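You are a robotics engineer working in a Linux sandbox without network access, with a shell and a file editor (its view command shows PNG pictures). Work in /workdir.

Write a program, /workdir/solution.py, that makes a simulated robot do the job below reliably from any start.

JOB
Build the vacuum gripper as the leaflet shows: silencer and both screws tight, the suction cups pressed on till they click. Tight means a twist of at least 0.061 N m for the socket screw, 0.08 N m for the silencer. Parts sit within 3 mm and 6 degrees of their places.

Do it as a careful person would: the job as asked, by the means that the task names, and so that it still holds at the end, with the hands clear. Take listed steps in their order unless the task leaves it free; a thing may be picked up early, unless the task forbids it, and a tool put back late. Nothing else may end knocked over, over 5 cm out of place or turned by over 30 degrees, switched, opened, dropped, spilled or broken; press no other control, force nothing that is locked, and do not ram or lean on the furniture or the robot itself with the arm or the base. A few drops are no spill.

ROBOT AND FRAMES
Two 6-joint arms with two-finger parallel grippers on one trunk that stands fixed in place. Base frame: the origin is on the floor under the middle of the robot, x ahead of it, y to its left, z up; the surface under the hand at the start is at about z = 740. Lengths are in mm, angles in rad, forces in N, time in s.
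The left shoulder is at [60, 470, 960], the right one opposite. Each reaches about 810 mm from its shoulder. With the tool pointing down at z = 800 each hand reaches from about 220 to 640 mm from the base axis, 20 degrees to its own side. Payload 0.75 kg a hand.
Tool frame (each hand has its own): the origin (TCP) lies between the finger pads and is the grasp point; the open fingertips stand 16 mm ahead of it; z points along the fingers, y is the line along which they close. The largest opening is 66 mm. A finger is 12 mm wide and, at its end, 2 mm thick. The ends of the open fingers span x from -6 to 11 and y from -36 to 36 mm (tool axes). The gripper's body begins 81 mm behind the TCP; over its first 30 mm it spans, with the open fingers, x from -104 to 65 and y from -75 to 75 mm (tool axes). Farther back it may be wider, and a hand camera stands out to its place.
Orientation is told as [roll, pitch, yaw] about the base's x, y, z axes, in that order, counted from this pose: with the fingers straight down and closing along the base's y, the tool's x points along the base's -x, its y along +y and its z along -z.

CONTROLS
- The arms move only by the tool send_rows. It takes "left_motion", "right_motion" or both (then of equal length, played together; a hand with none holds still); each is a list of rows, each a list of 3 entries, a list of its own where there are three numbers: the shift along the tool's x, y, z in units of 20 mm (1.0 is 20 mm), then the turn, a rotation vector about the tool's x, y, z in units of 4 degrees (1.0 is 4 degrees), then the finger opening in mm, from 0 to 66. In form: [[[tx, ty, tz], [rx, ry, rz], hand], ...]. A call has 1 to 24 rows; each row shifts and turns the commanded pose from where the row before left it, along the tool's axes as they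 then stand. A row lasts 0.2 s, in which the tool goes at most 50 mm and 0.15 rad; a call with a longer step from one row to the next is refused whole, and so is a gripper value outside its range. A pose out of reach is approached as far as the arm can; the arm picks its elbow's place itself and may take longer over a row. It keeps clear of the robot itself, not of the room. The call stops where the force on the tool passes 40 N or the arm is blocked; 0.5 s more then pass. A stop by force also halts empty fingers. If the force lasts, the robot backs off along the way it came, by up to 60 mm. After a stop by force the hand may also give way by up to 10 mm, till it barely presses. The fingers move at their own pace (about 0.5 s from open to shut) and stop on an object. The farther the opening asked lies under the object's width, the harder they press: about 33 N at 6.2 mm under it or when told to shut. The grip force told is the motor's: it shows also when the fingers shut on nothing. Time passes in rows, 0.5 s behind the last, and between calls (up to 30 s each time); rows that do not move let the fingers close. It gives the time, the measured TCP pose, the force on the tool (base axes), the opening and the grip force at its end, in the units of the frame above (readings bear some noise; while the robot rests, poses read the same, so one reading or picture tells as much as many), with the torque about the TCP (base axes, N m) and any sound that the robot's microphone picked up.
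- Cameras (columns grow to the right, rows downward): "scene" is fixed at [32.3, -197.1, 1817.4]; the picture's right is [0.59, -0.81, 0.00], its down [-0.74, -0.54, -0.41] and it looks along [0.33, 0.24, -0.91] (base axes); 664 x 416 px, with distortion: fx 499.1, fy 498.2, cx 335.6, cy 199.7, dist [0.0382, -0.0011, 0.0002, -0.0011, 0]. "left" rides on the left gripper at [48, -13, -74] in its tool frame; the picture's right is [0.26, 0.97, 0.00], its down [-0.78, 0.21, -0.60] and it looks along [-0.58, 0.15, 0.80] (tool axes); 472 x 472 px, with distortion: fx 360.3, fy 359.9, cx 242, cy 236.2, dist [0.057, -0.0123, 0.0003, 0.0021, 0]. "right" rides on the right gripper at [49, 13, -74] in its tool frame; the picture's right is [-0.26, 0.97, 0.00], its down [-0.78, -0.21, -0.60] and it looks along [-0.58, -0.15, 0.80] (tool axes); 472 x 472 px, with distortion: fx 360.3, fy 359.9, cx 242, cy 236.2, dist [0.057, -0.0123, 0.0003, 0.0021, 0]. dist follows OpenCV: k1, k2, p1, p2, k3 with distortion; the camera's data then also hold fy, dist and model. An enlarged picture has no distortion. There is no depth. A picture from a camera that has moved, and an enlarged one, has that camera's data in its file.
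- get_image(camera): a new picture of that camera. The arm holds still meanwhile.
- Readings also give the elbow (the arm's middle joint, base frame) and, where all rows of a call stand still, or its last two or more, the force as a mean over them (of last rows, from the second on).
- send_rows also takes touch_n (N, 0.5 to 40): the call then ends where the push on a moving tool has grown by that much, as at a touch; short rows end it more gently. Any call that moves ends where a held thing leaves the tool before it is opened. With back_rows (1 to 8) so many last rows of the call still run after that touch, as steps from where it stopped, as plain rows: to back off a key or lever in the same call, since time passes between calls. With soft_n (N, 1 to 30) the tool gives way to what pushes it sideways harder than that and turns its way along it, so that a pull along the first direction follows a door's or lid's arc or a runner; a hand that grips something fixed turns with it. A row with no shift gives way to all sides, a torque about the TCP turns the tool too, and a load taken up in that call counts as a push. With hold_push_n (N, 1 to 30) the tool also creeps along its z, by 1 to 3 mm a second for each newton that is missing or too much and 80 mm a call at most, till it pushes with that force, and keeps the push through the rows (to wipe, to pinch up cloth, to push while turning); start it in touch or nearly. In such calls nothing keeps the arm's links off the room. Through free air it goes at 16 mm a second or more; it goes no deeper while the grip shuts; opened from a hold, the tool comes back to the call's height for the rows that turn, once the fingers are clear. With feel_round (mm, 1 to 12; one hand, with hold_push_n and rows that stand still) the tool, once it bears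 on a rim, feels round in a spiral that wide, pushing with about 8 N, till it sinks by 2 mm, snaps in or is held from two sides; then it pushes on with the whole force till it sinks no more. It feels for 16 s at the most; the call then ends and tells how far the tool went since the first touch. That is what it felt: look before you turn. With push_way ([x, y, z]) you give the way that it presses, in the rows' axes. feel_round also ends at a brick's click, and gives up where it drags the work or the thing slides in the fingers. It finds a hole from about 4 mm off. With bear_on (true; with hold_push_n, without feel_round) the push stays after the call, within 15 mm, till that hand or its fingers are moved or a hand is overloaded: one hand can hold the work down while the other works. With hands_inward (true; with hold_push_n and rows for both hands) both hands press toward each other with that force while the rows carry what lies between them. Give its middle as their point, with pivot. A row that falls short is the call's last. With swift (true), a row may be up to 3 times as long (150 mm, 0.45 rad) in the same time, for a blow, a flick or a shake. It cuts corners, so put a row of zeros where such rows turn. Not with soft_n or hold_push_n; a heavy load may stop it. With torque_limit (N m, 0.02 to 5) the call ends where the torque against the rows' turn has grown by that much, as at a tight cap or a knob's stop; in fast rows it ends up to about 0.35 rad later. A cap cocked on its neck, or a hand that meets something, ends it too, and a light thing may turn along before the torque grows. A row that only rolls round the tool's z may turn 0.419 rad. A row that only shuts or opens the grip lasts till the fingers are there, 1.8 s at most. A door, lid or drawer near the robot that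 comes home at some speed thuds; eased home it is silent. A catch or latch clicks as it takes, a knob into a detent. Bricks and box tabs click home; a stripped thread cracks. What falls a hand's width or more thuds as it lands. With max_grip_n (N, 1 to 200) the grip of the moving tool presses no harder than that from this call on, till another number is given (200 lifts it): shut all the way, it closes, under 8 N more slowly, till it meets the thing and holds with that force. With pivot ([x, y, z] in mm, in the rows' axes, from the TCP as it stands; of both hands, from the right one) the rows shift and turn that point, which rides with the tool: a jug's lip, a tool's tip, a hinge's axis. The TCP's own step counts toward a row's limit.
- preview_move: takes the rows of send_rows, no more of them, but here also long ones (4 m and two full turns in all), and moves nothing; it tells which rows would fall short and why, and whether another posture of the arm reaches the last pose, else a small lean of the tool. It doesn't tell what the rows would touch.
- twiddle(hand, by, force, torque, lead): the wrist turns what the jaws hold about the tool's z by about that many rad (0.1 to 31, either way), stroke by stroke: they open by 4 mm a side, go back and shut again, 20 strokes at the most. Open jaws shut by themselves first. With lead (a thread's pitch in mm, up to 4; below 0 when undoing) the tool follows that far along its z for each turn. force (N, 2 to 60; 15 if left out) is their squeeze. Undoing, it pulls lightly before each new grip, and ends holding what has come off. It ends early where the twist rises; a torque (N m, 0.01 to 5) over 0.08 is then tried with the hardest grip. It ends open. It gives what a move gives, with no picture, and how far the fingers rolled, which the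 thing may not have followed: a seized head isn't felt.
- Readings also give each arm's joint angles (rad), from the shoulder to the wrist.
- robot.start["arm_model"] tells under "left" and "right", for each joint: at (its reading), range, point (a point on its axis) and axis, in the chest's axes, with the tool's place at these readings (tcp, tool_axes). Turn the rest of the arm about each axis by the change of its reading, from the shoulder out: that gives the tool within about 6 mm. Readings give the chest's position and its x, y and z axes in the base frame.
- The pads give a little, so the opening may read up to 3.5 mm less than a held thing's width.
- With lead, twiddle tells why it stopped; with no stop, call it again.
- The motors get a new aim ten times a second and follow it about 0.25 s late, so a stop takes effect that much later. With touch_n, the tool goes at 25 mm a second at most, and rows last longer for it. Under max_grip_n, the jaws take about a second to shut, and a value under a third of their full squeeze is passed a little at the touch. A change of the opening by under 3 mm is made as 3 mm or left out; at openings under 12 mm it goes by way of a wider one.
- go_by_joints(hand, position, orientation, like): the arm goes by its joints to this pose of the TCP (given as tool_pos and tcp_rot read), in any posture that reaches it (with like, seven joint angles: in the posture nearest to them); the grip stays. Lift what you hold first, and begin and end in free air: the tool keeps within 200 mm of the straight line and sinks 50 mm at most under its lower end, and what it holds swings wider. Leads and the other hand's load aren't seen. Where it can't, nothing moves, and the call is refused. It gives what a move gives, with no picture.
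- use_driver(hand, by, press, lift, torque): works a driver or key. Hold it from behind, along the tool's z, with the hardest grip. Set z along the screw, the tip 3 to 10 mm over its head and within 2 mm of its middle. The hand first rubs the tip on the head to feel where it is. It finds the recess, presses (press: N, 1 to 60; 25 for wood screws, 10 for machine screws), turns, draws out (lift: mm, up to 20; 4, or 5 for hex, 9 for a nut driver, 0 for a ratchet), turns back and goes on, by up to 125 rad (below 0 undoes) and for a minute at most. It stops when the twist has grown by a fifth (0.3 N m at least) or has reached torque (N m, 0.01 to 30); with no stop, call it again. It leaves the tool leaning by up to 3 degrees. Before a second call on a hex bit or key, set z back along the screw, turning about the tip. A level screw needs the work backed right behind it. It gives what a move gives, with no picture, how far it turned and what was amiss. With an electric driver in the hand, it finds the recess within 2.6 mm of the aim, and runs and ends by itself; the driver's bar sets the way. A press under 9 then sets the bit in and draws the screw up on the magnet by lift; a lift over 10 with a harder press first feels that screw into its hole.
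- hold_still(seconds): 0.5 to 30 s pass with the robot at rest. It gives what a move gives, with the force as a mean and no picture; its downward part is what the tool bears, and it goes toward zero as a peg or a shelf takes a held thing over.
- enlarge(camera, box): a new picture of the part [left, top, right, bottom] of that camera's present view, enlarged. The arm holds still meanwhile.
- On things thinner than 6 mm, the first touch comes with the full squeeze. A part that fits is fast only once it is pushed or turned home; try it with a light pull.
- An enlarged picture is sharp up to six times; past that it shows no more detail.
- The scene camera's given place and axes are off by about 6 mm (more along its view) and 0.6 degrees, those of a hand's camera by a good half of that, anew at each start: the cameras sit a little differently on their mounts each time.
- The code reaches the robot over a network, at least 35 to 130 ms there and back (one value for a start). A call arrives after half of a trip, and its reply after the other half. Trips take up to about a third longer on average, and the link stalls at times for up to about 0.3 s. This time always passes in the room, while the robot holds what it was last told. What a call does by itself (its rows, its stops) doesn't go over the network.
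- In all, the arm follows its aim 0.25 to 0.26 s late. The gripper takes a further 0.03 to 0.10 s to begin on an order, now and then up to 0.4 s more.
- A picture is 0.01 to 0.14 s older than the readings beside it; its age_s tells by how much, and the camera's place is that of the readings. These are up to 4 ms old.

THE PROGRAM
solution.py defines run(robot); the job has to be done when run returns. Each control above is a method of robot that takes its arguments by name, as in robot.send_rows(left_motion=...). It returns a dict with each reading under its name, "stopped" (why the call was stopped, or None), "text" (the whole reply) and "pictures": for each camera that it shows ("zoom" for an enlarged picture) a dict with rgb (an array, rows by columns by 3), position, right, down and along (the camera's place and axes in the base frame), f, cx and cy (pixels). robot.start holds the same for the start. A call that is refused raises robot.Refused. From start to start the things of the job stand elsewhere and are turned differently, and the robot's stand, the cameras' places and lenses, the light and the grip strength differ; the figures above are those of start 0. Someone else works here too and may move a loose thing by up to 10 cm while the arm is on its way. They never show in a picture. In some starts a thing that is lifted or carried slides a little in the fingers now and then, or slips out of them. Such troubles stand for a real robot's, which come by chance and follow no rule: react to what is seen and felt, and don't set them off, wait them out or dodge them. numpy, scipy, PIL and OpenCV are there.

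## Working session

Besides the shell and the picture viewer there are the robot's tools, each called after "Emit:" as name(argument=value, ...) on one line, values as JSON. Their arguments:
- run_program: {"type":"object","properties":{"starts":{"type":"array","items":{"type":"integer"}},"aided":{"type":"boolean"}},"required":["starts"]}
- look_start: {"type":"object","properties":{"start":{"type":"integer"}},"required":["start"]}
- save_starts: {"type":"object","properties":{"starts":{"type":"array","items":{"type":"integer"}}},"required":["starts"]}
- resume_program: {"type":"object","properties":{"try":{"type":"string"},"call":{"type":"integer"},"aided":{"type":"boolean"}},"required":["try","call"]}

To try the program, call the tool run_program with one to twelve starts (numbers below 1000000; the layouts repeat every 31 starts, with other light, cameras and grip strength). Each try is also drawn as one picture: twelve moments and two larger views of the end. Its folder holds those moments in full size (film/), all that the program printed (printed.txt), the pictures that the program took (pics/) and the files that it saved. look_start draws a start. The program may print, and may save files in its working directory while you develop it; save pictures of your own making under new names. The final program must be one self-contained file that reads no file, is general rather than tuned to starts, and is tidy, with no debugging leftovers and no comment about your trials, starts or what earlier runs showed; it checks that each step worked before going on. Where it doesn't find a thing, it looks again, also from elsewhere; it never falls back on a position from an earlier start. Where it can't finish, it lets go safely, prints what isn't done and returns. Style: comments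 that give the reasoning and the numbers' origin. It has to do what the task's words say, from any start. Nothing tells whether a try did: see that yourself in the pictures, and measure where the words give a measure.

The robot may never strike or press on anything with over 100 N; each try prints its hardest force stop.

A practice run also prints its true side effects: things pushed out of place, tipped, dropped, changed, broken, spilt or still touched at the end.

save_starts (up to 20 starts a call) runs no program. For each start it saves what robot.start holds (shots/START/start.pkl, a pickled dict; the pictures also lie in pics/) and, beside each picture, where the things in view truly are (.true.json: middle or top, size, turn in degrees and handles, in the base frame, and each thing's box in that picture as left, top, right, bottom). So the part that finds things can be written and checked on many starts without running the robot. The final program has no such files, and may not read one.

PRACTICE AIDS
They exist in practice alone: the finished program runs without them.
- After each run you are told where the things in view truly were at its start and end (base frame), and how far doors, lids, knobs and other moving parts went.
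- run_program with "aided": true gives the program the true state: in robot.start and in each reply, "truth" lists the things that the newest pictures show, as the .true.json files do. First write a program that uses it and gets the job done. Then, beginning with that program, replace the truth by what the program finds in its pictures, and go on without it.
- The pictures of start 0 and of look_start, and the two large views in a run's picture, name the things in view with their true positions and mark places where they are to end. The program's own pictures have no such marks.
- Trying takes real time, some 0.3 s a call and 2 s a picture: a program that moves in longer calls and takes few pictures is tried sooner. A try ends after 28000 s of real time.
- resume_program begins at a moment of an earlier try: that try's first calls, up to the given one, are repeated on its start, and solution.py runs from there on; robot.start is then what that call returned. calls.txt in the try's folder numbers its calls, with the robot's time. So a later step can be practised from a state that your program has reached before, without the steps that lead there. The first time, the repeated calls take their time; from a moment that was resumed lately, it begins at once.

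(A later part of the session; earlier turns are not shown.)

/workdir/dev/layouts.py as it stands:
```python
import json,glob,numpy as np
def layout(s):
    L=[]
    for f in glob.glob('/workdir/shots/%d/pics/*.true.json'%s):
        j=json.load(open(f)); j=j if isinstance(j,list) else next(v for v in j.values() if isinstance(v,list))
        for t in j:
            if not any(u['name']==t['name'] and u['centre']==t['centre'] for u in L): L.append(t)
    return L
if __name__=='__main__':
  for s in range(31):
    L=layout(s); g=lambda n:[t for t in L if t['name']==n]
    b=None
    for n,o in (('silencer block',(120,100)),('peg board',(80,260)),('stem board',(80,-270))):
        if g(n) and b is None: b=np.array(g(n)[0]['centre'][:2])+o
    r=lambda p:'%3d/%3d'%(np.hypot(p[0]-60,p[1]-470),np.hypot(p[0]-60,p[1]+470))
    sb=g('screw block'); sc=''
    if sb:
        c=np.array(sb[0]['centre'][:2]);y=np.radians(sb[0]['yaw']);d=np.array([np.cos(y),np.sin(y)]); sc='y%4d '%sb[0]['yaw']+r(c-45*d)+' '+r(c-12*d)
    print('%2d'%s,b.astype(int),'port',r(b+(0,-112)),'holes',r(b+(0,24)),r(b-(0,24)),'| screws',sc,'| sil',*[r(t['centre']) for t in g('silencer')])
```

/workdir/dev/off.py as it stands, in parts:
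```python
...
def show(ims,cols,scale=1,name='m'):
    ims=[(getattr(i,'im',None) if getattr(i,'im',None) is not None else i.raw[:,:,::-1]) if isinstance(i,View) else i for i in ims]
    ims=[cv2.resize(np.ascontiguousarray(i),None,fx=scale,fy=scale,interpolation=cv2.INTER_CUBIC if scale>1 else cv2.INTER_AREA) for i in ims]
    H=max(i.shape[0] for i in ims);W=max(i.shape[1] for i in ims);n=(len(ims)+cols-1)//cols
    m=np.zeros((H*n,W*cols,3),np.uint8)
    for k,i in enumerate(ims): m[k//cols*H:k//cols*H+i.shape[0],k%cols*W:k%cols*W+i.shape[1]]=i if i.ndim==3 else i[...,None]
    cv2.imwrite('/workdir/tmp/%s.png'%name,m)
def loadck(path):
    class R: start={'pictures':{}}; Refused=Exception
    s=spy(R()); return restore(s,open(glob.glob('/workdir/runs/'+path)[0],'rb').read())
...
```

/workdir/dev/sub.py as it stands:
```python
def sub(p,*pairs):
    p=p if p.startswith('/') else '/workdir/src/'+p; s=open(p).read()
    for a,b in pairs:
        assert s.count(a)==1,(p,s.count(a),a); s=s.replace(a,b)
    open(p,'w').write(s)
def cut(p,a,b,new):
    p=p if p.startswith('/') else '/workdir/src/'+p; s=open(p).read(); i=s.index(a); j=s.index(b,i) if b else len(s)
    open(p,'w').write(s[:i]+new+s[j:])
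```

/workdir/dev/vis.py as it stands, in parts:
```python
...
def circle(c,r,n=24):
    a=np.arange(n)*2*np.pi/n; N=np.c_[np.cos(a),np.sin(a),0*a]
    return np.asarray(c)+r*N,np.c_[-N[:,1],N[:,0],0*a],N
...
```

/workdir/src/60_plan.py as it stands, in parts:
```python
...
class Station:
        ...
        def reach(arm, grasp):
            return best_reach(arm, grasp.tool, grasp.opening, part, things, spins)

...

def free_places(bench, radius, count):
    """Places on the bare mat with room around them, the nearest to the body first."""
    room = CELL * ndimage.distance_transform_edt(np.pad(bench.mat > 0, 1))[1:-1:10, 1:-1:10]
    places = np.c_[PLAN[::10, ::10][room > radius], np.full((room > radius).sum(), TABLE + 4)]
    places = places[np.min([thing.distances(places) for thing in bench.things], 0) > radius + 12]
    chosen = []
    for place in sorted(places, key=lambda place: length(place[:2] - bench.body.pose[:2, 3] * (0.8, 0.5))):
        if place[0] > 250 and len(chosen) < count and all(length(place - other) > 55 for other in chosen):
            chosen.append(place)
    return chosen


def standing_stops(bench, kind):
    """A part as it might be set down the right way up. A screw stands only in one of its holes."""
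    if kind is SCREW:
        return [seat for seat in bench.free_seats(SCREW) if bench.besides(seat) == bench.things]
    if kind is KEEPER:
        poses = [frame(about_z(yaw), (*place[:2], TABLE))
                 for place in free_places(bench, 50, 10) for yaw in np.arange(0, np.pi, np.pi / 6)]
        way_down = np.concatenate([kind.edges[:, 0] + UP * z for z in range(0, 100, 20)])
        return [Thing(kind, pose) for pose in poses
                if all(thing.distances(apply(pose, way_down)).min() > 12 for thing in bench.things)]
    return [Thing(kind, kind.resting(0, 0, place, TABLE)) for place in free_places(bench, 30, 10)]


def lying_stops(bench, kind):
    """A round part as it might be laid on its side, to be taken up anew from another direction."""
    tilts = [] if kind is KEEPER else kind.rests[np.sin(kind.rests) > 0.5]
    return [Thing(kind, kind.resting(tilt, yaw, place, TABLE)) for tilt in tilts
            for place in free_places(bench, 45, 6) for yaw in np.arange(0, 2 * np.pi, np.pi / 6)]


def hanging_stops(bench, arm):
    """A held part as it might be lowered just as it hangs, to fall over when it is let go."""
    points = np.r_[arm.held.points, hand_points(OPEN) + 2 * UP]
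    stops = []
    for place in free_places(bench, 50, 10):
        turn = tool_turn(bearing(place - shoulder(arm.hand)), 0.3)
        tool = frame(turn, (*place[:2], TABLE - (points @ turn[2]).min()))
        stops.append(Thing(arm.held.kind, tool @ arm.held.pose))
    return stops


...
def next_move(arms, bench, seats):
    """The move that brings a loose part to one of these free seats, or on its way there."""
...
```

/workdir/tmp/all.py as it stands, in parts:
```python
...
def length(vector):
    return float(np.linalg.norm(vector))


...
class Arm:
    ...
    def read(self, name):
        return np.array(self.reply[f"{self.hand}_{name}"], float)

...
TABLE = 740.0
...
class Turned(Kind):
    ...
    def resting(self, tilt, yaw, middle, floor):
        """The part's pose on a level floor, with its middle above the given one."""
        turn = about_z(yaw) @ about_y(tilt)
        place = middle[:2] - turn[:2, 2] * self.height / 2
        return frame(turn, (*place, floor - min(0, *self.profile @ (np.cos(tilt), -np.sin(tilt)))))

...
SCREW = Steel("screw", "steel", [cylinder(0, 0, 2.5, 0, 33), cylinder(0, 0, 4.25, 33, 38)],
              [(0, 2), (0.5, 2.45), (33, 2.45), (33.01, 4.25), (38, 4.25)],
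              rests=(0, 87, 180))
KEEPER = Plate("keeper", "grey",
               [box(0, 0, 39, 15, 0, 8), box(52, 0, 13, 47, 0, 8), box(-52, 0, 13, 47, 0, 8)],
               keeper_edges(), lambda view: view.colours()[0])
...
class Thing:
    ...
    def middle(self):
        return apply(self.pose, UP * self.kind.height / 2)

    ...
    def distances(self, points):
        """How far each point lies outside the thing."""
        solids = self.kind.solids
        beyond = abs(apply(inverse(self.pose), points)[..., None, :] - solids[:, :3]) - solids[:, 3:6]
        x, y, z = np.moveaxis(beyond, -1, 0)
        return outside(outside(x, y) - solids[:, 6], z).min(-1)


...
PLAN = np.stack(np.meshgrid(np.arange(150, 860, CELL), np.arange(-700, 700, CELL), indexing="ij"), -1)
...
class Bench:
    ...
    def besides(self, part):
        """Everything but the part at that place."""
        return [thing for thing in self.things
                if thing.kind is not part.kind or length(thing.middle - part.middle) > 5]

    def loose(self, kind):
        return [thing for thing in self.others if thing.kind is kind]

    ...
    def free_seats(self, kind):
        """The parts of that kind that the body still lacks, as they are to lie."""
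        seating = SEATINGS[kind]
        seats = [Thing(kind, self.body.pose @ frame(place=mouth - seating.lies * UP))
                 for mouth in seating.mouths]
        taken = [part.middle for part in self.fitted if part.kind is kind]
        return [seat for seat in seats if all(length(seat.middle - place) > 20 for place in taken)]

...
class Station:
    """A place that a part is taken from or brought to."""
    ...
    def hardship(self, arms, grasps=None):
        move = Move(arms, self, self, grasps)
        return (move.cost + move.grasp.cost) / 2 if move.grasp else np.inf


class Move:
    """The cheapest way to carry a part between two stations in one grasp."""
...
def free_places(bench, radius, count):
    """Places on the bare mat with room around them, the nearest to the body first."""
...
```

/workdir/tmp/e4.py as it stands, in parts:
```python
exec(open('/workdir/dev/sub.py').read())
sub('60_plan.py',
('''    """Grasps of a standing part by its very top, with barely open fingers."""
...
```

```bash
cd /workdir; cat src/70_handle.py; cat dev/tplan.py; cat dev/x_drop.py; cat dev/x_full.py
```

```text
# ---------------------------------------------------------------------------------------------
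# Fetching a part
# ---------------------------------------------------------------------------------------------


class Moved(Trouble):
    """Things are no longer where they were seen."""


def climb(hand, pose, height):
    """Poses straight up from this one, but drawn in where the reach ends, and tilted where the
    wrist's range does."""
    poses, limit = [pose], max(stretch(hand, pose), 575)
    steps = int(np.ceil((height - 1 - pose[2, 3]) / 40))
    for z in np.linspace(pose[2, 3], height, max(steps, 0) + 1)[1:]:
        pose = raised(pose, z - pose[2, 3])
        while stretch(hand, pose) > limit + 4:
            wrist = apply(pose, -HAND * UP)
            pose = shifted(pose, 2 * unit((shoulder(hand) - wrist) * (1, 1, 0)))
        pose = forward(hand, np.clip(backward(hand, pose), JOINT_LOW, JOINT_HIGH))
        poses.append(pose)
    return poses


def travel(arm, bench, target, rest=1):
    """Go up, over and down to a pose in the open, at the lowest height that leaves room."""
    points = hand_points(round(max(arm.grip, arm.opening)))
    if arm.held:
        points = np.r_[points, arm.held.points]

    def risk(height):
        up, down = climb(arm.hand, arm.pose, height), climb(arm.hand, target, height)[::-1]
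        ends = [backward(arm.hand, pose) for pose in (up[-1], down[0])]
        room = min(gaps(arm, forward(arm.hand, q), points, bench.things).min() for q in np.linspace(*ends, 25))
        return max(35 - room, 0) + height / 100, [up, down[:1], down]

    _, legs = min(map(risk, (TABLE, 880, 930, 990, HIGH)), key=first)
    arm.swing(*[leg for leg in legs if len(leg) > 1 or leg is legs[1]], rest=rest)


def park(arm, bench):
    if length(arm.pose[:3, 3] - parked(arm.hand)[:3, 3]) > 30:
        travel(arm, bench, parked(arm.hand), rest=0)


def sight(part, view, covers):
    """The pose of a resting part as a close picture has it, or None if it is not about there."""
    kind = part.kind
    seen = inverse(view.camera) @ part.pose
    outline = part.outline(seen, covers)
    if len(outline) < 0.25 * len(kind.outline(seen)):
        return None if is_gone(part, [view]) else part.pose
    seen = best_shift(view, kind.plane(view), view.fingers, outline, seen, 7)
    found = Thing(kind, view.camera @ seen)
    reaches = (5, 3, 2, 1, 0.6) if kind is KEEPER else (2, 1.2, 0.6)
    fit = fit_resting(found, [view], reaches, (3, 3, 3), covers)
    score = 1 if kind is SCREW else likeness(found, [view])
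    if kind is not KEEPER:
        # A small part's size tells its distance poorly; its height is known better than that.
        ray, doubt = unit(found.middle - view.camera[:3, 3]), np.array([4, 4, 1.2])
        slide = (part.middle - found.middle) @ (ray / doubt**2) / length(ray / doubt) ** 2
        found.pose = shifted(found.pose, slide * ray)
    log('sight', found.middle - part.middle, fit.x, fit.count, '%.2f %.2f' % (fit.share, score), true_of(kind, found.middle))  #DEV
    if fit.share > 0.4 and score > 0.5 and length(found.middle - part.middle) < 9:
        return found.pose
    return None


def close_look(arm, part):
    return arm.look() if part.kind is KEEPER else arm.look(part.middle, 32)


def pick(bench, move):
    arm, part = move.arm, move.part
    hold = inverse(move.pick) @ part.pose
    park(arm.other, bench)
    arm.grip = move.grasp.opening
    travel(arm, bench, backed(move.pick))
    close, wide = close_look(arm, part), arm.look()
    if bench.take_stock([wide]):
        raise Moved("something has been moved")
    pose = sight(part, close, bench.besides(part))
    if pose is not None:
        part.pose, move.pick = pose, pose @ inverse(hold)
    elif all(length(part.middle - place) > 6 for place in bench.doubted):
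        # If the next look around finds it here again, that outweighs one close picture.
        bench.doubted.append(part.middle)
        bench.forget(part)
        bench.take_stock([wide])
        raise Moved(f"the {part.kind.name} is not where it was seen")
    arm.settle(backed(move.pick), 2.0, 3.0)
    arm.line(move.pick)
    arm.settle(move.pick, 0.7, 0.8)
    log('at grasp', apply(inverse(arm.pose), move.pick[:3, 3]))  #DEV
    if length((arm.pose - move.pick)[:3, 3]) > 3.5:
        raise Trouble(f"the hand did not get to the {part.kind.name}")
    arm.set_grip(0)
    log('width', arm.opening, arm.read('gripper_force'), apply(inverse(arm.pose), move.pick[:3, 3]))  #DEV
    bench.forget(part)
    if not move.grasp.is_firm(arm):
        raise Trouble(f"the fingers missed the {part.kind.name}")
    # The fingers have centred the part between them and squared it with their faces.
    miss = inverse(arm.pose) @ move.pick
    arm.held = Thing(part.kind, frame(about_y(miss[0, 2]), miss[:3, 3] * (1, 0, 1)) @ hold)
    arm.line(raised(arm.pose, STAND_OFF))


def check_hold(arm, view):
    """Correct the held part's pose: it can slide between the pads and swivel about their normal."""
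    kind, pad = arm.held.kind, np.array([PAD_X, 0, TIP - 6])
    # A cup's bellows are squeezed oval.
    squeezed = frame(np.diag([1, min(arm.opening / 27.8, 1) if kind is CUP else 1, 1]))
    tool, in_camera, plane = view.tool @ squeezed, inverse(arm.mount) @ squeezed, kind.plane(view)

    def slipped(hold, x):
        return frame(turn_by(x[3:]), pad + x[:3]) @ shifted(hold, -pad)

    def refined(hold, slide, swivel):
        fit, _ = fit_part(kind, [view], lambda x: tool @ slipped(hold, x),
                          (slide, 0.3 + 3 * abs(lean), slide, 0.005 + abs(lean) / 6, swivel, 0.005),
                          (4, 2.5, 1.5, 0.8))
        return fit, slipped(hold, fit.x)

    def swivelled(angle):
        turned = slipped(hold, np.array([0, 0, 0, 0, angle, 0]))
        if kind is SCREW:
            return refined(turned, 1.0, 0.05)  # its small head cannot slide far without falling out
        seen = in_camera @ turned
        seen = best_shift(view, plane, view.fingers, kind.outline(seen), seen, 14, in_camera[:3, ::2].T)
        return refined(np.linalg.inv(in_camera) @ seen, 2.0, 0.1)

    def merit(find):
        return find[0].count * find[0].share ** 3

    # Fingers that lean across a part may have squared it with their faces, or partly so.
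    lean = np.arcsin(arm.held.pose[1, 2])
    squaring = lean * unit(np.cross((0, 1, 0), arm.held.pose[:3, 2]))
    fit, hold = max((refined(slipped(arm.held.pose, np.r_[0, 0, 0, share * squaring]), 0.7, 0.02)
                     for share in np.linspace(0, 1, 1 + round(abs(lean) / 0.12))), key=merit)
    trace_hold(arm, view, fit, hold)  #DEV
    if fit.share < 0.8:
        rival, pose = max(map(swivelled, np.linspace(-1.6, 1.6, 17) * (0.35 if kind is SCREW else 1)), key=merit)
        trace_hold(arm, view, rival, pose)  #DEV
        # Mostly the part sits as it was taken, so another pose has to be clearly better; the more
        # so for a screw, whose faint edges are easily mistaken.
        least = 0.75 if kind is SCREW else np.clip(fit.share + 0.3, 0.5, 0.65)
        if rival.share > least and rival.count > fit.count + 8 and merit([rival]) > 2 * merit([fit]):
            arm.held.pose = pose
            return
    if fit.share > 0.5:
        arm.held.pose = hold


def look_at_held(move):
    """Make sure that the part is still held; tell whether it sits about as it did."""
    arm, before = move.arm, move.arm.held.pose
    if arm.is_empty:
        raise Trouble(f"the {move.part.kind.name} has slipped out of the fingers")
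    middle = None if move.part.kind is KEEPER else apply(arm.pose, arm.held.middle)
    check_hold(arm, arm.look(middle, 30))
    slip = inverse(before) @ arm.held.pose
    return length(slip[:3, 3]) < 4 and length(turn_vector(slip[:3, :3])) < 0.1


def seeming_shift(bench, view):
    """How far off its place the body seems from this posture; aiming there cancels the arm's error."""
    top, held = next((part for part in bench.fitted if part.kind is KEEPER), bench.body), view.arm.held
    covers = bench.besides(top) + ([Thing(held.kind, view.tool @ held.pose)] if held else [])
    fit, _ = fit_part(top.kind, [view], lambda x: shifted(top.pose, x), (1, 1, 0.5), (4, 2, 1), covers)
    log('body', fit.x, fit.count, '%.2f' % fit.share)  #DEV
    return fit.x * (fit.count > 25 and fit.share > 0.55)


def holding_at(arm, goal, near):
    """The tool pose, close to near, that has the held part at goal."""
    held = near @ arm.held.pose
    if arm.held.kind is KEEPER:
        turn = goal[:3, :3] @ about_z(np.pi * (goal[:3, 0] @ held[:3, 0] < 0))
    else:
        turn = turn_onto(held[:3, 2], goal[:3, 2]) @ held[:3, :3]
    return frame(turn, goal[:3, 3]) @ inverse(arm.held.pose)


def bring_over(bench, move, height):
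    """Carry the held part to that height above its goal, and allow for how it has slipped."""
    for _ in range(3):
        travel(move.arm, bench, raised(holding_at(move.arm, move.goal.pose, move.put), height))
        if look_at_held(move):
            return
        move.aim_at(bench, [move.goal])
    raise Trouble(f"the {move.part.kind.name} keeps slipping in the fingers")


def let_go(move, may_roll=False):
    arm = move.arm
    arm.relax()
    arm.held = None
    if may_roll:
        # The part comes to rest between the barely open fingers.
        arm.grip = move.grasp.width + 4
        arm.send([arm.aim] * 8)
    arm.set_grip(move.grasp.opening)
    arm.line(backed(arm.pose))


def set_down(bench, move):
    """Lower the held part until something bears it, and let go of it."""
    bring_over(bench, move, 25)
    arm = move.arm
    tool = holding_at(arm, move.goal.pose, arm.pose)
    sink(arm, hover(arm, tool), 6, [2])
    place = (arm.pose @ arm.held.pose)[:2, 3]
    let_go(move, may_roll=move.goal.pose[2, 2] < 0.9)
    return Thing(move.part.kind, frame(move.goal.pose[:3, :3], (*place, move.goal.pose[2, 3])))


# ---------------------------------------------------------------------------------------------
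# Fitting a part
# ---------------------------------------------------------------------------------------------


def likeliest_offset(misses):
    """How far beside the aim a hole most likely is, after a part has met its rim at these offsets.

    The aim is good to about 1 mm, and a part slips in from about as far.
    """
    offsets = np.array(lattice((-4, 4), (-4, 4), (0, 0), 0.251))
    odds = 1 / (2 + (offsets**2).sum(1)) ** 2
    for miss in misses:
        odds *= 1 - 0.9 * np.exp(-((offsets - miss)[:, :2] ** 2).sum(1) / 2)
    return offsets[odds.argmax()]


def hover(arm, tool, sideways=0.5):
    """Come to rest just above a pose; return the pose at its height straight below the tool."""
    arm.line(raised(tool, 3.5), pace=10)
    arm.settle(raised(tool, 3.5), sideways, 1.5)
    trace_hover(arm, tool)  #DEV
    return raised(arm.pose, tool[2, 3] - arm.pose[2, 3])


def sink(arm, mouth, depth, forces):
    """Lower the tool from a pose in small steps, pushing harder where it sticks; return how far."""
    sunk, clicks = -3.0, arm.held.kind is CUP and len(forces) > 1
    arm.sounds = ""
    for force in forces:
        if sunk < 3 and force > (2 if arm.held.kind is SCREW else 10):
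            break  # on a rim, a hard push would only tip the part over in the fingers
        while True:
            before, step = sunk, 2.5 if sunk < 4 else 6
            arm.press(raised(mouth, -min(max(sunk, 0) + step, depth + 1)), force)
            sunk = mouth[2, 3] - arm.pose[2, 3]
            log('  sink', force, arm.pose[:3, 3] - mouth[:3, 3], arm.read('contact_force'), arm.opening)  #DEV
            is_stuck = sunk < before + 0.8
            if "snap" in arm.sounds if clicks else sunk > depth - (0.12 * depth + 0.5 if is_stuck else 0.5):
                return sunk
            if is_stuck:
                break
    return sunk


def is_seated(bench, arm, part):
    """Look whether a part that was just let go of stays in its seat; in doubt, look from elsewhere."""
    if sight(part, close_look(arm, part), bench.things) is not None:
        return True
    views = []
    for pose in list(calibration_poses(arm, bench.body.pose))[:3]:
        travel(arm, bench, pose)
        views.append(arm.look(part.middle, 90))
    log('second look', likeness(part, views))  #DEV
    return likeness(part, views) > 0.5


def insert(bench, move):
    """Put the held part in its seat and let go of it."""
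    arm, kind = move.arm, move.part.kind
    seating, misses = SEATINGS[kind], []
    for _ in range(15):
        bring_over(bench, move, seating.lies + 22)
        goal = shifted(move.goal.pose, seeming_shift(bench, arm.look()))
        aim = raised(holding_at(arm, goal, arm.pose), seating.lies)
        mouth = hover(arm, shifted(aim, likeliest_offset(misses)))
        sunk = sink(arm, mouth, seating.release, seating.forces)
        if "snap" in arm.sounds if kind is CUP else sunk > 0.55 * seating.release:
            break
        misses.append((arm.pose @ arm.held.pose - goal)[:3, 3])
        log('MISS', misses[-1])  #DEV
        arm.line(raised(arm.pose, max(sunk, 0) + 8))
    else:
        raise Trouble(f"the {kind.name} did not go in")
    let_go(move)
    # A screw hardly shows against the keeper; the fingers feel for it when they come to turn it.
    if kind is not SCREW and not is_seated(bench, arm, Thing(kind, goal)):
        raise Trouble(f"the {kind.name} did not stay in its place")
    return move.goal


def deliver(bench, move, to_seat):
    stands_in_hole = move.part.kind is SCREW and move.goal.pose[2, 2] > 0.999
    part = insert(bench, move) if to_seat or stands_in_hole else set_down(bench, move)
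    (bench.fitted.append if to_seat else bench.put_down)(part)


def put_back(bench, move):
    """Put down a part that did not get to its goal, if need be wherever there is room."""
    arm, kind = move.arm, move.part.kind
    places = [move.part] + standing_stops(bench, kind) + lying_stops(bench, kind)
    for _ in range(3):
        if arm.held and not arm.is_empty:
            with contextlib.suppress(Trouble):
                arm.line(raised(arm.pose, 30))
                look_at_held(move)
                move.aim_at(bench, places + hanging_stops(bench, arm))
                places = [place for place in places if place is not move.goal]
                deliver(bench, move, to_seat=False)


def carry(bench, move, to_seat):
    try:
        pick(bench, move)
        deliver(bench, move, to_seat)
    except Moved:
        raise
    except Trouble:
        log('PUT BACK', sys.exc_info()[1]) if move.arm.held else 0  #DEV
        move.grasp.cost += 1.0  # so that the next try differs
        put_back(bench, move)
        raise


# tplan.py [-v] layouts: plan the whole job on benches built from the true places
exec(open('/workdir/dev/off.py').read()); sys.path.insert(0,'/workdir/dev')
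from layouts import layout
ref=loadck('027_start4/ck_j_57.pkl')
def truebench(s,off=(5,0)):
    L=layout(s); g=lambda n:[t for t in L if t['name']==n]; rng=np.random.default_rng(s)
    p=next(np.array(g(n)[0]['centre'][:2])+o for n,o in (('silencer block',(125,100)),('peg board',(85,260)),('stem board',(85,-270))) if g(n))+off
    b=Bench(frame(about_z(-np.pi/2),(*p,BODY_TOP))); P=lambda t,z:frame(about_z(np.radians(t['yaw'])),(*np.add(t['centre'][:2],off),z))
    d=p-ref.bench.body.pose[:2,3]; b.others=[Thing(LEAFLET,shifted(ref.bench.loose(LEAFLET)[0].pose,(*d,0)))]
    b.mat=np.float32((PLAN[...,0]>p[0]-200)&(abs(PLAN[...,1]-p[1])<650))*2-1
    for t in L:
        n=t['name']; k={'brass stem':STEM,'suction cup':CUP,'silencer':SILENCER}.get(n)
        if k: b.others.append(Thing(k,k.resting(np.radians(t['tilt']),rng.uniform(0,7),np.add(t['centre'][:2],off),TABLE) if t['tilt']>45 else P(t,t['centre'][2]-k.height/2)))
        for k in BOARDS:
            if k.name==n: b.others.append(Thing(k,P(t,TABLE)))
        if n=='keeper': b.others+=[Thing(KEEPER,P(t,752)),Thing(KEEPER_REST,P(t,TABLE))]
        if n=='screw block' or n=='hex driver' and not g('screw block'): B=P(t,TABLE) if n=='screw block' else P(t,744)@inverse(DRIVER_IN_BLOCK); b.others+=[Thing(SCREW_BLOCK,B),Thing(DRIVER,B@DRIVER_IN_BLOCK)]+[Thing(SCREW,B@h) for h in SCREWS_IN_BLOCK]
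    return b
class Done(Exception): pass
def park(*a): raise Done
if __name__=='__main__':
  V='-v' in sys.argv; _tm=trace_move; _log=log
  def trace_move(m,cost,seats):
    if V: _tm(m,cost,seats)
    else: print('%s%s%.0f%s'%(m.part.kind.name[:2],m.arm.hand[0].upper(),m.cost,'' if m.goal in seats else '>'),end=' ')
  def log(*a): _log(*a) if V else a[0]=='tighten' and print('T'+a[1][0].upper()+a[2][6:9]+'/'+a[2].split()[-1],end=' ')
  for s in [int(a) for a in sys.argv[1:] if a!='-v']:
    b=truebench(s); t0=time.time(); print('%2d'%s,end=' ')
    for k in SEATINGS:
        for _ in range(12):
            seats=b.free_seats(k)
            if not seats: break
            try: m=next_move(ref.arms,b,seats)
            except Trouble as e: print('!!'+('none' if 'to be seen' in str(e) else 'NOWAY'),k.name[:3],end=' '); b.fitted+=seats; break
            b.forget(m.part); (b.fitted.append if m.goal in seats else b.put_down)(m.goal)
        for p in b.fitted:
            if p.kind is k and k in THREADS:
                try: tighten(ref.arms,b,p)
                except Done: p.pose=raised(p.pose,-THREADS[k].depth)
                except Trouble as e: print('!!',e,end=' ')
    print('%.0fs'%(time.time()-t0),flush=True)
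# fault injection: the fingers open in mid-carry, for the keeper and two other parts
_play, _carry = Arm.play, carry
INJ = dict(n=0, rows=None)
def carry(bench, move, to_seat):
    if 'rng' not in INJ:
        rng = INJ['rng'] = np.random.default_rng(int(abs(DEV['spy'].start['left_tool_pos'][0]) * 10))
        INJ['kinds'] = [KEEPER] + [[SILENCER, STEM, SCREW, CUP][i] for i in rng.choice(4, 2, replace=False)]
        if bench.body.pose[0, 3] > 520 and bench.body.pose[1, 3] > 120: INJ['kinds'] = []
    INJ['rows'] = int(INJ['rng'].integers(3, 19)) if move.part.kind in INJ['kinds'] else None
    _carry(bench, move, to_seat)
def play(self, rows):
    k = INJ['rows']
    if self.held and k is not None:
        if k < len(rows):
            INJ['rows'] = None; INJ['kinds'].remove(self.held.kind)
            log('INJECT', self.held.kind.name, k, len(rows))
            still = [[0, 0, 0], [0, 0, 0], 0.0]
            _play(self, rows[:k] + [[a, b, min(self.opening + 16, 66)] for a, b, _ in (rows[k:] + [still] * 3)[:3]] + [still] * 2)
            self.way = np.zeros(6); self.aim = forward(self.hand, self.reading); self.anchor(False)
            raise Stopped('injected drop')
        INJ['rows'] -= len(rows)
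    _play(self, rows)
Arm.play = play
PATIENCE = 5
_run = run
def run(robot):
    robot = spy(robot)
    try:
        if 'STATE' in globals():
            job = restore(robot); DEV['first'] = 1
            for a in job.arms: a.reply = robot.robot.start
            job.work()
        else: _run(robot)
    except Exception:
        import traceback; log(traceback.format_exc()); print('CRASH')
    log('END')
_run = run
def run(robot):
    robot = spy(robot)
    try:
        if 'STATE' in globals():
            job = restore(robot); DEV['first'] = 1
            for a in job.arms: a.reply = robot.robot.start
            job.work()
        else: _run(robot)
    except Exception:
        import traceback; log(traceback.format_exc()); print('CRASH')
    log('END')
```

```bash
cd /workdir; cat > tmp/t39.py <<'E'
exec(open('/workdir/dev/off.py').read())
run='033_start185'; cks=sorted(int(f.split('_')[-1][:-4]) for f in glob.glob('/workdir/runs/%s/ck_j_*'%run))
job=loadck(run+'/ck_j_%d.pkl'%cks[-2]); b=job.bench; A=job.arms
print([(t.kind.name,t.middle.round()) for t in b.things])
S=[Station(p,b.besides(p)) for p in b.loose(SCREW)]; G=[Station(p,b.besides(p)) for p in b.free_seats(SCREW)]
print([(s.part.middle,[s.hardship([a]) for a in A]) for s in S+G])
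for x in range(330,480,25):
  row=[]
  for y in range(20,230,25):
    p=np.array([x,y,744.]); 
    if min(t.distances(p) for t in b.things)<30: row.append('  -- '); continue
    R=[]
    for yaw in np.arange(0,2*np.pi,np.pi/6):
        st=Station(Thing(SCREW,SCREW.resting(np.radians(87),yaw,p,TABLE)),b.things)
        c=min(Move(A,st,g).cost for g in G)
        R.append(c+min(Move(A,s,st).cost for s in S) if np.isfinite(c) else c)
    row.append('%5.1f'%min(R))
  print(x,*row,flush=True)
E
time OMP_NUM_THREADS=1 python3 tmp/t39.py; grep "MOVE\|TROUBLE\|MISS" runs/033_start154/log.txt | cut -c1-220; grep "MOVE\|TROUBLE\|MISS" runs/032_start123/log.txt | grep screw| cut -c1-220
```

```text
[('body', array([549., 151., 802.])), ('silencer', array([549.,  39., 806.])), ('stem', array([583.,  99., 812.])), ('stem', array([515.,  99., 812.])), ('stem', array([582., 203., 812.])), ('stem', array([514., 203., 812.])), ('keeper', array([549., 151., 808.])), ('leaflet', array([782., 129., 874.])), ('peg board', array([ 432., -140.,  744.])), ('stem board', array([462., 422., 751.])), ('silencer block', array([424.,  52., 747.])), ('screw block', array([ 596., -142.,  755.])), ('hex driver', array([ 594., -181.,  807.])), ('screw', array([599., -97., 763.])), ('screw', array([ 597., -130.,  763.])), ('suction cup', array([433., 119., 754.])), ('suction cup', array([ 431., -159.,  762.])), ('suction cup', array([437., -34., 754.])), ('suction cup', array([423., 249., 754.]))]
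[(array([598.65, -97.08, 763.  ]), [inf, np.float64(1.9166296273909893)]), (array([ 596.71, -130.02,  763.  ]), [inf, np.float64(2.272812786319081)]), (array([548.7 , 127.07, 803.5 ]), [np.float64(1.765101469695061), inf]), (array([548.56, 175.07, 803.5 ]), [np.float64(1.4849154427200395), inf])]
330  21.4  21.1  20.9  20.7  20.6  20.3  20.1  20.1  21.6
355  19.9  19.9  20.0  19.9  19.8  19.8  20.2  20.7   inf
380   --    --    --   19.7  19.6  19.7  20.4  21.6   inf
405   --    --    --    --    --    --   21.3   inf   -- 
430   --    --    --    --    --    --    inf   inf   -- 
455   --    --    --    --    --    --    inf   inf   -- 
[57 78s v26] MOVE suction cup left [644.  67. 754.] -> [430. 120. 754.] RELAY w 31 cost 5.9 pick 36/589 [-0.1  0.7  0.1] put 36/543 [-0.6  1.4  2.2]
[78 138s v29] MOVE silencer right [616.   7. 760.] -> [549.  39. 808.]  w 19 cost 4.3 pick 48/583 [ 0.2  0.4 -0.2] put 48/569 [-0.7  0.6  1. ]
[99 175s v33] MISS [1.95 0.41 2.72]
[110 187s v35] MISS [1.6  1.68 2.52]
[291 464s v41] MOVE stem left [480. 107. 766.] -> [583.  99. 812.]  w 12.5 cost 1.3 pick 24/497 [-0.5  0.7  1.1] put 24/562 [-0.   0.9  0. ]
[313 501s v46] MOVE stem left [624. 536. 765.] -> [515.  99. 812.]  w 12.5 cost 0.6 pick 16/517 [ 0.1  0.8 -0.4] put 16/537 [-0.   0.9  0.1]
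[337 537s v51] MOVE stem left [519. 233. 766.] -> [583. 203. 812.]  w 12.5 cost 2.4 pick 24/485 [ 0.5  0.9 -1.6] put 24/508 [-0.1  0.7  0.1]
[362 572s v56] MOVE stem left [602. 489. 765.] -> [515. 203. 812.]  w 12.5 cost 0.4 pick 0/546 [-0.   1.2 -0. ] put 0/535 [-0.   1.2 -0.1]
[387 604s v61] MOVE keeper left [598. 372. 756.] -> [549. 151. 808.]  w 30 cost 2.9 pick 16/548 [0.3 1.2 1.4] put 16/556 [0.3 1.1 2. ]
[399 623s v63] TROUBLE stopped in row 16 (left hand): the held thing left the tool; the commanded pose is now the measured one
[456 699s v89] TROUBLE no keeper is to be seen
[510 777s v115] TROUBLE no keeper is to be seen
[564 855s v141] TROUBLE no keeper is to be seen
[618 934s v167] TROUBLE no keeper is to be seen
[381 595s v57] MOVE screw right [599. -97. 763.] -> [430. 140. 744.] RELAY w 8.5 cost 24.2 pick 40/551 [-0.8  0.7 -1.8] put 47/575 [-0.9  0.6  1.2]
[405 645s v60] MOVE screw left [431. 141. 744.] -> [549. 174. 804.]  w 8.5 cost 10.1 pick 55/480 [-1.1  1.2  2.3] put 32/534 [-0.6  1.1 -1.5]
[464 734s v88] MOVE screw left [435. 141. 743.] -> [549. 174. 804.]  w 8.5 cost 10.3 pick 55/464 [-1.2  1.1  2.4] put 32/534 [-0.6  1.1 -1.5]
[488 798s v92] TROUBLE there is no way to bring a screw to its place
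[544 876s v118] MOVE screw right [ 597. -130.  763.] -> [430. 140. 744.] RELAY w 8.5 cost 24.3 pick 40/549 [-0.8  0.9 -1.7] put 47/575 [-0.9  0.6  1.2]
[565 926s v121] MOVE screw left [432. 142. 744.] -> [549. 126. 804.]  w 8.5 cost 10.1 pick 55/480 [-1.1  1.2  2.3] put 32/540 [0.6 1.  1.7]
real	1m1.423s
user	1m1.270s
sys	0m0.052s
```

```bash
cd /workdir; cat > tmp/t40.py <<'E'
exec(open('/workdir/dev/off.py').read())
ims=[]
for run in ('033_start185','033_start154','032_start123'):
    cks=sorted(int(f.split('_')[-1][:-4]) for f in glob.glob('/workdir/runs/%s/ck_j_*'%run))
    job=loadck(run+'/ck_j_%d.pkl'%cks[-2]); b=job.bench
    im=cv2.cvtColor(np.uint8((b.mat+1)*127),cv2.COLOR_GRAY2BGR)
    for r,c,col in ((45,6,(0,0,255)),(31,12,(255,0,0))):
        for p in free_places(b,r,c): cv2.circle(im,(int((p[1]+700)/2),int((p[0]-150)/2)),3,col,-1)
    ims.append(im[::-1,::-1]); print(run,PLAN[...,0][b.mat>0.5].min())
show(ims,2,1)
E
OMP_NUM_THREADS=1 python3 tmp/t40.py
```

```text
033_start185 348.0
033_start154 348.0
032_start123 350.0
```

View /workdir/tmp/m.png

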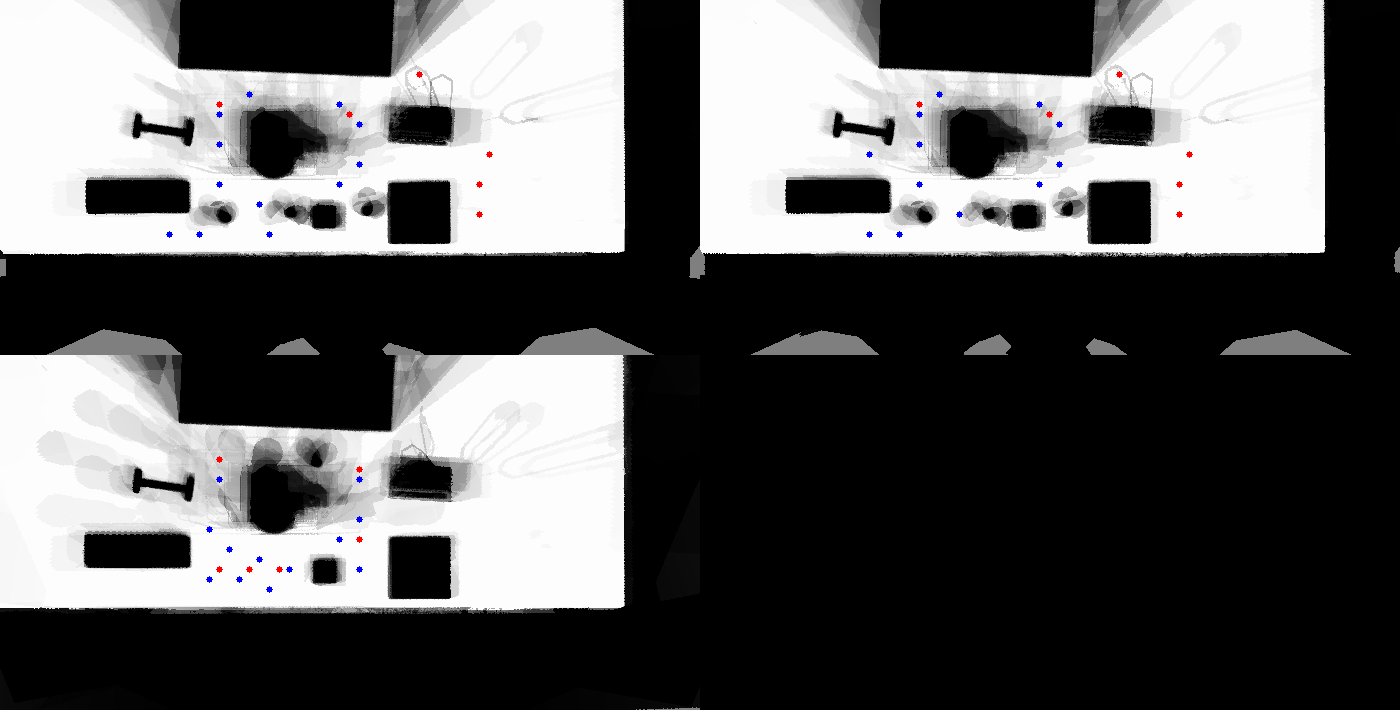

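```bash
cd /workdir; cat > tmp/e.py <<'E'
exec(open('/workdir/dev/sub.py').read())
sub('60_plan.py',
('def free_places(bench, radius, count):','def free_places(bench, radius, count=10, apart=55):'),
('if place[0] > 250 and len(chosen) < count and all(length(place - other) > 55 for other in chosen):','if place[0] > 250 and len(chosen) < count and all(length(place - other) > apart for other in chosen):'),
('for place in free_places(bench, 50, 10) for yaw','for place in free_places(bench, 50) for yaw'),
('free_places(bench, 30, 10)','free_places(bench, 30)'),
('''    return [Thing(kind, kind.resting(tilt, yaw, place, TABLE)) for tilt in tilts
            for place in free_places(bench, 45, 6) for yaw in np.arange(0, 2 * np.pi, np.pi / 6)]''',
'''    # Roomy places come first; but a hand-over may have to make do with a gap that both arms reach.
    places = free_places(bench, 45, 6) + free_places(bench, kind.height / 2 + 9, 12, 35)
    return [Thing(kind, kind.resting(tilt, yaw, place, TABLE)) for tilt in tilts
            for place in places for yaw in np.arange(0, 2 * np.pi, np.pi / 6)]'''),
('for place in free_places(bench, 50, 10):','for place in free_places(bench, 50):'))
E
python3 tmp/e.py; cat > tmp/t41.py <<'E'
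exec(open('/workdir/dev/off.py').read())
for run in ('033_start185','033_start154'):
    cks=sorted(int(f.split('_')[-1][:-4]) for f in glob.glob('/workdir/runs/%s/ck_j_*'%run))
    job=loadck(run+'/ck_j_%d.pkl'%cks[-2]); b=job.bench
    b.fitted+=b.free_seats(KEEPER)
    t0=time.time(); m=next_move(job.arms,b,b.free_seats(SCREW)); print(time.time()-t0)
E
OMP_NUM_THREADS=1 python3 tmp/t41.py
```

```text
[464 0s v114] MOVE screw right [599. -97. 763.] -> [390. 160. 744.] RELAY w 8.5 cost 24.4 pick 48/538 [-1.1  0.7 -1.5] put 39/566 [-0.1  0.4  0.1]
10.222237825393677
[510 0s v115] MOVE screw right [599. -97. 763.] -> [390. 160. 744.] RELAY w 8.5 cost 24.4 pick 32/567 [-0.5  0.9 -2.1] put 55/568 [-1.2  0.6  1.6]
10.303315877914429
```

```bash
cd /workdir; ls runs/033_start154 | grep -v "^v[0-9]" | head -30; ls runs/033_start154/film; cat dev/sv.py; for r in 125 130 154; do grep "MOVE keeper\|TROUBLE\|INJECT" runs/033_start$r/log.txt | cut -c1-170|head -12; echo; done
```

```text
calls.txt
ck_j_124.pkl
ck_j_291.pkl
ck_j_313.pkl
ck_j_337.pkl
ck_j_362.pkl
ck_j_387.pkl
ck_j_401.pkl
ck_j_456.pkl
ck_j_510.pkl
ck_j_564.pkl
ck_j_57.pkl
ck_j_78.pkl
film
film.png
log.txt
o001.jpg
o002.jpg
o003.jpg
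o005.jpg
o006.jpg
o007.jpg
o009.jpg
o010.jpg
o011.jpg
o015.jpg
o017.jpg
o018.jpg
o019.jpg
o020.jpg
00_0s.png
01_27s.png
02_62s.png
03_119s.png
04_176s.png
05_218s.png
06_305s.png
07_379s.png
08_544s.png
09_678s.png
10_882s.png
11_934s.png
# sv.py run cols scale n n n-m ... : montage of saved views (overlay if there is one, suffix r for raw)
import sys,pickle,cv2,numpy as np,os,glob
run=glob.glob('/workdir/runs/'+sys.argv[1])[0];cols=int(sys.argv[2]);sc=float(sys.argv[3]);ns=[]
for a in sys.argv[4:]:
    raw=a.endswith('r');a=a.rstrip('r')
    ns+=[(n,raw) for n in (range(int(a.split('-')[0]),int(a.split('-')[1])+1) if '-' in a else [int(a)])]
ims=[]
for n,raw in ns:
    o='%s/o%03d.jpg'%(run,n)
    if not os.path.exists('%s/v%03d.pkl'%(run,n)): continue
    i=cv2.imread(o) if os.path.exists(o) and not raw else np.ascontiguousarray(pickle.load(open('%s/v%03d.pkl'%(run,n),'rb'))['raw'][:,:,::-1])
    i=cv2.resize(i,None,fx=sc,fy=sc,interpolation=cv2.INTER_CUBIC if sc>1 else cv2.INTER_AREA);cv2.putText(i,str(n),(4,14),0,0.45,(0,255,255),1);ims.append(i)
H=max(i.shape[0] for i in ims);W=max(i.shape[1] for i in ims);n=(len(ims)+cols-1)//cols
m=np.zeros((H*n,W*min(cols,len(ims)),3),np.uint8)
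for k,i in enumerate(ims): m[k//cols*H:k//cols*H+i.shape[0],k%cols*W:k%cols*W+i.shape[1]]=i
cv2.imwrite('/workdir/tmp/m.png',m)
[169 251s v36] INJECT stem 8 15
[170 254s v36] TROUBLE injected drop
[313 478s v82] MOVE keeper left [536. 418. 756.] -> [447. 148. 808.]  w 30 cost 2.5 pick 0/480 [-0.   0.9  1.3] put 0/509 [-0.   1.1 -0.9]
[321 491s v84] INJECT keeper 10 32
[322 496s v84] TROUBLE injected drop
[378 568s v110] TROUBLE no keeper is to be seen
[432 646s v136] TROUBLE no keeper is to be seen
[486 724s v162] TROUBLE no keeper is to be seen
[540 802s v188] TROUBLE no keeper is to be seen

[252 383s v54] MOVE keeper left [494.  88. 756.] -> [397. -53. 808.]  w 30 cost 3.4 pick 24/554 [ 0.5  1.1 -1.5] put 24/559 [ 0.3  0.9 -0.8]
[261 398s v56] INJECT keeper 9 15
[262 402s v56] TROUBLE injected drop
[318 477s v82] TROUBLE no keeper is to be seen
[372 558s v108] TROUBLE no keeper is to be seen
[426 638s v134] TROUBLE no keeper is to be seen
[480 719s v160] TROUBLE no keeper is to be seen

[387 604s v61] MOVE keeper left [598. 372. 756.] -> [549. 151. 808.]  w 30 cost 2.9 pick 16/548 [0.3 1.2 1.4] put 16/556 [0.3 1.1 2. ]
[399 623s v63] TROUBLE stopped in row 16 (left hand): the held thing left the tool; the commanded pose is now the measured one
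[456 699s v89] TROUBLE no keeper is to be seen
[510 777s v115] TROUBLE no keeper is to be seen
[564 855s v141] TROUBLE no keeper is to be seen
[618 934s v167] TROUBLE no keeper is to be seen
```

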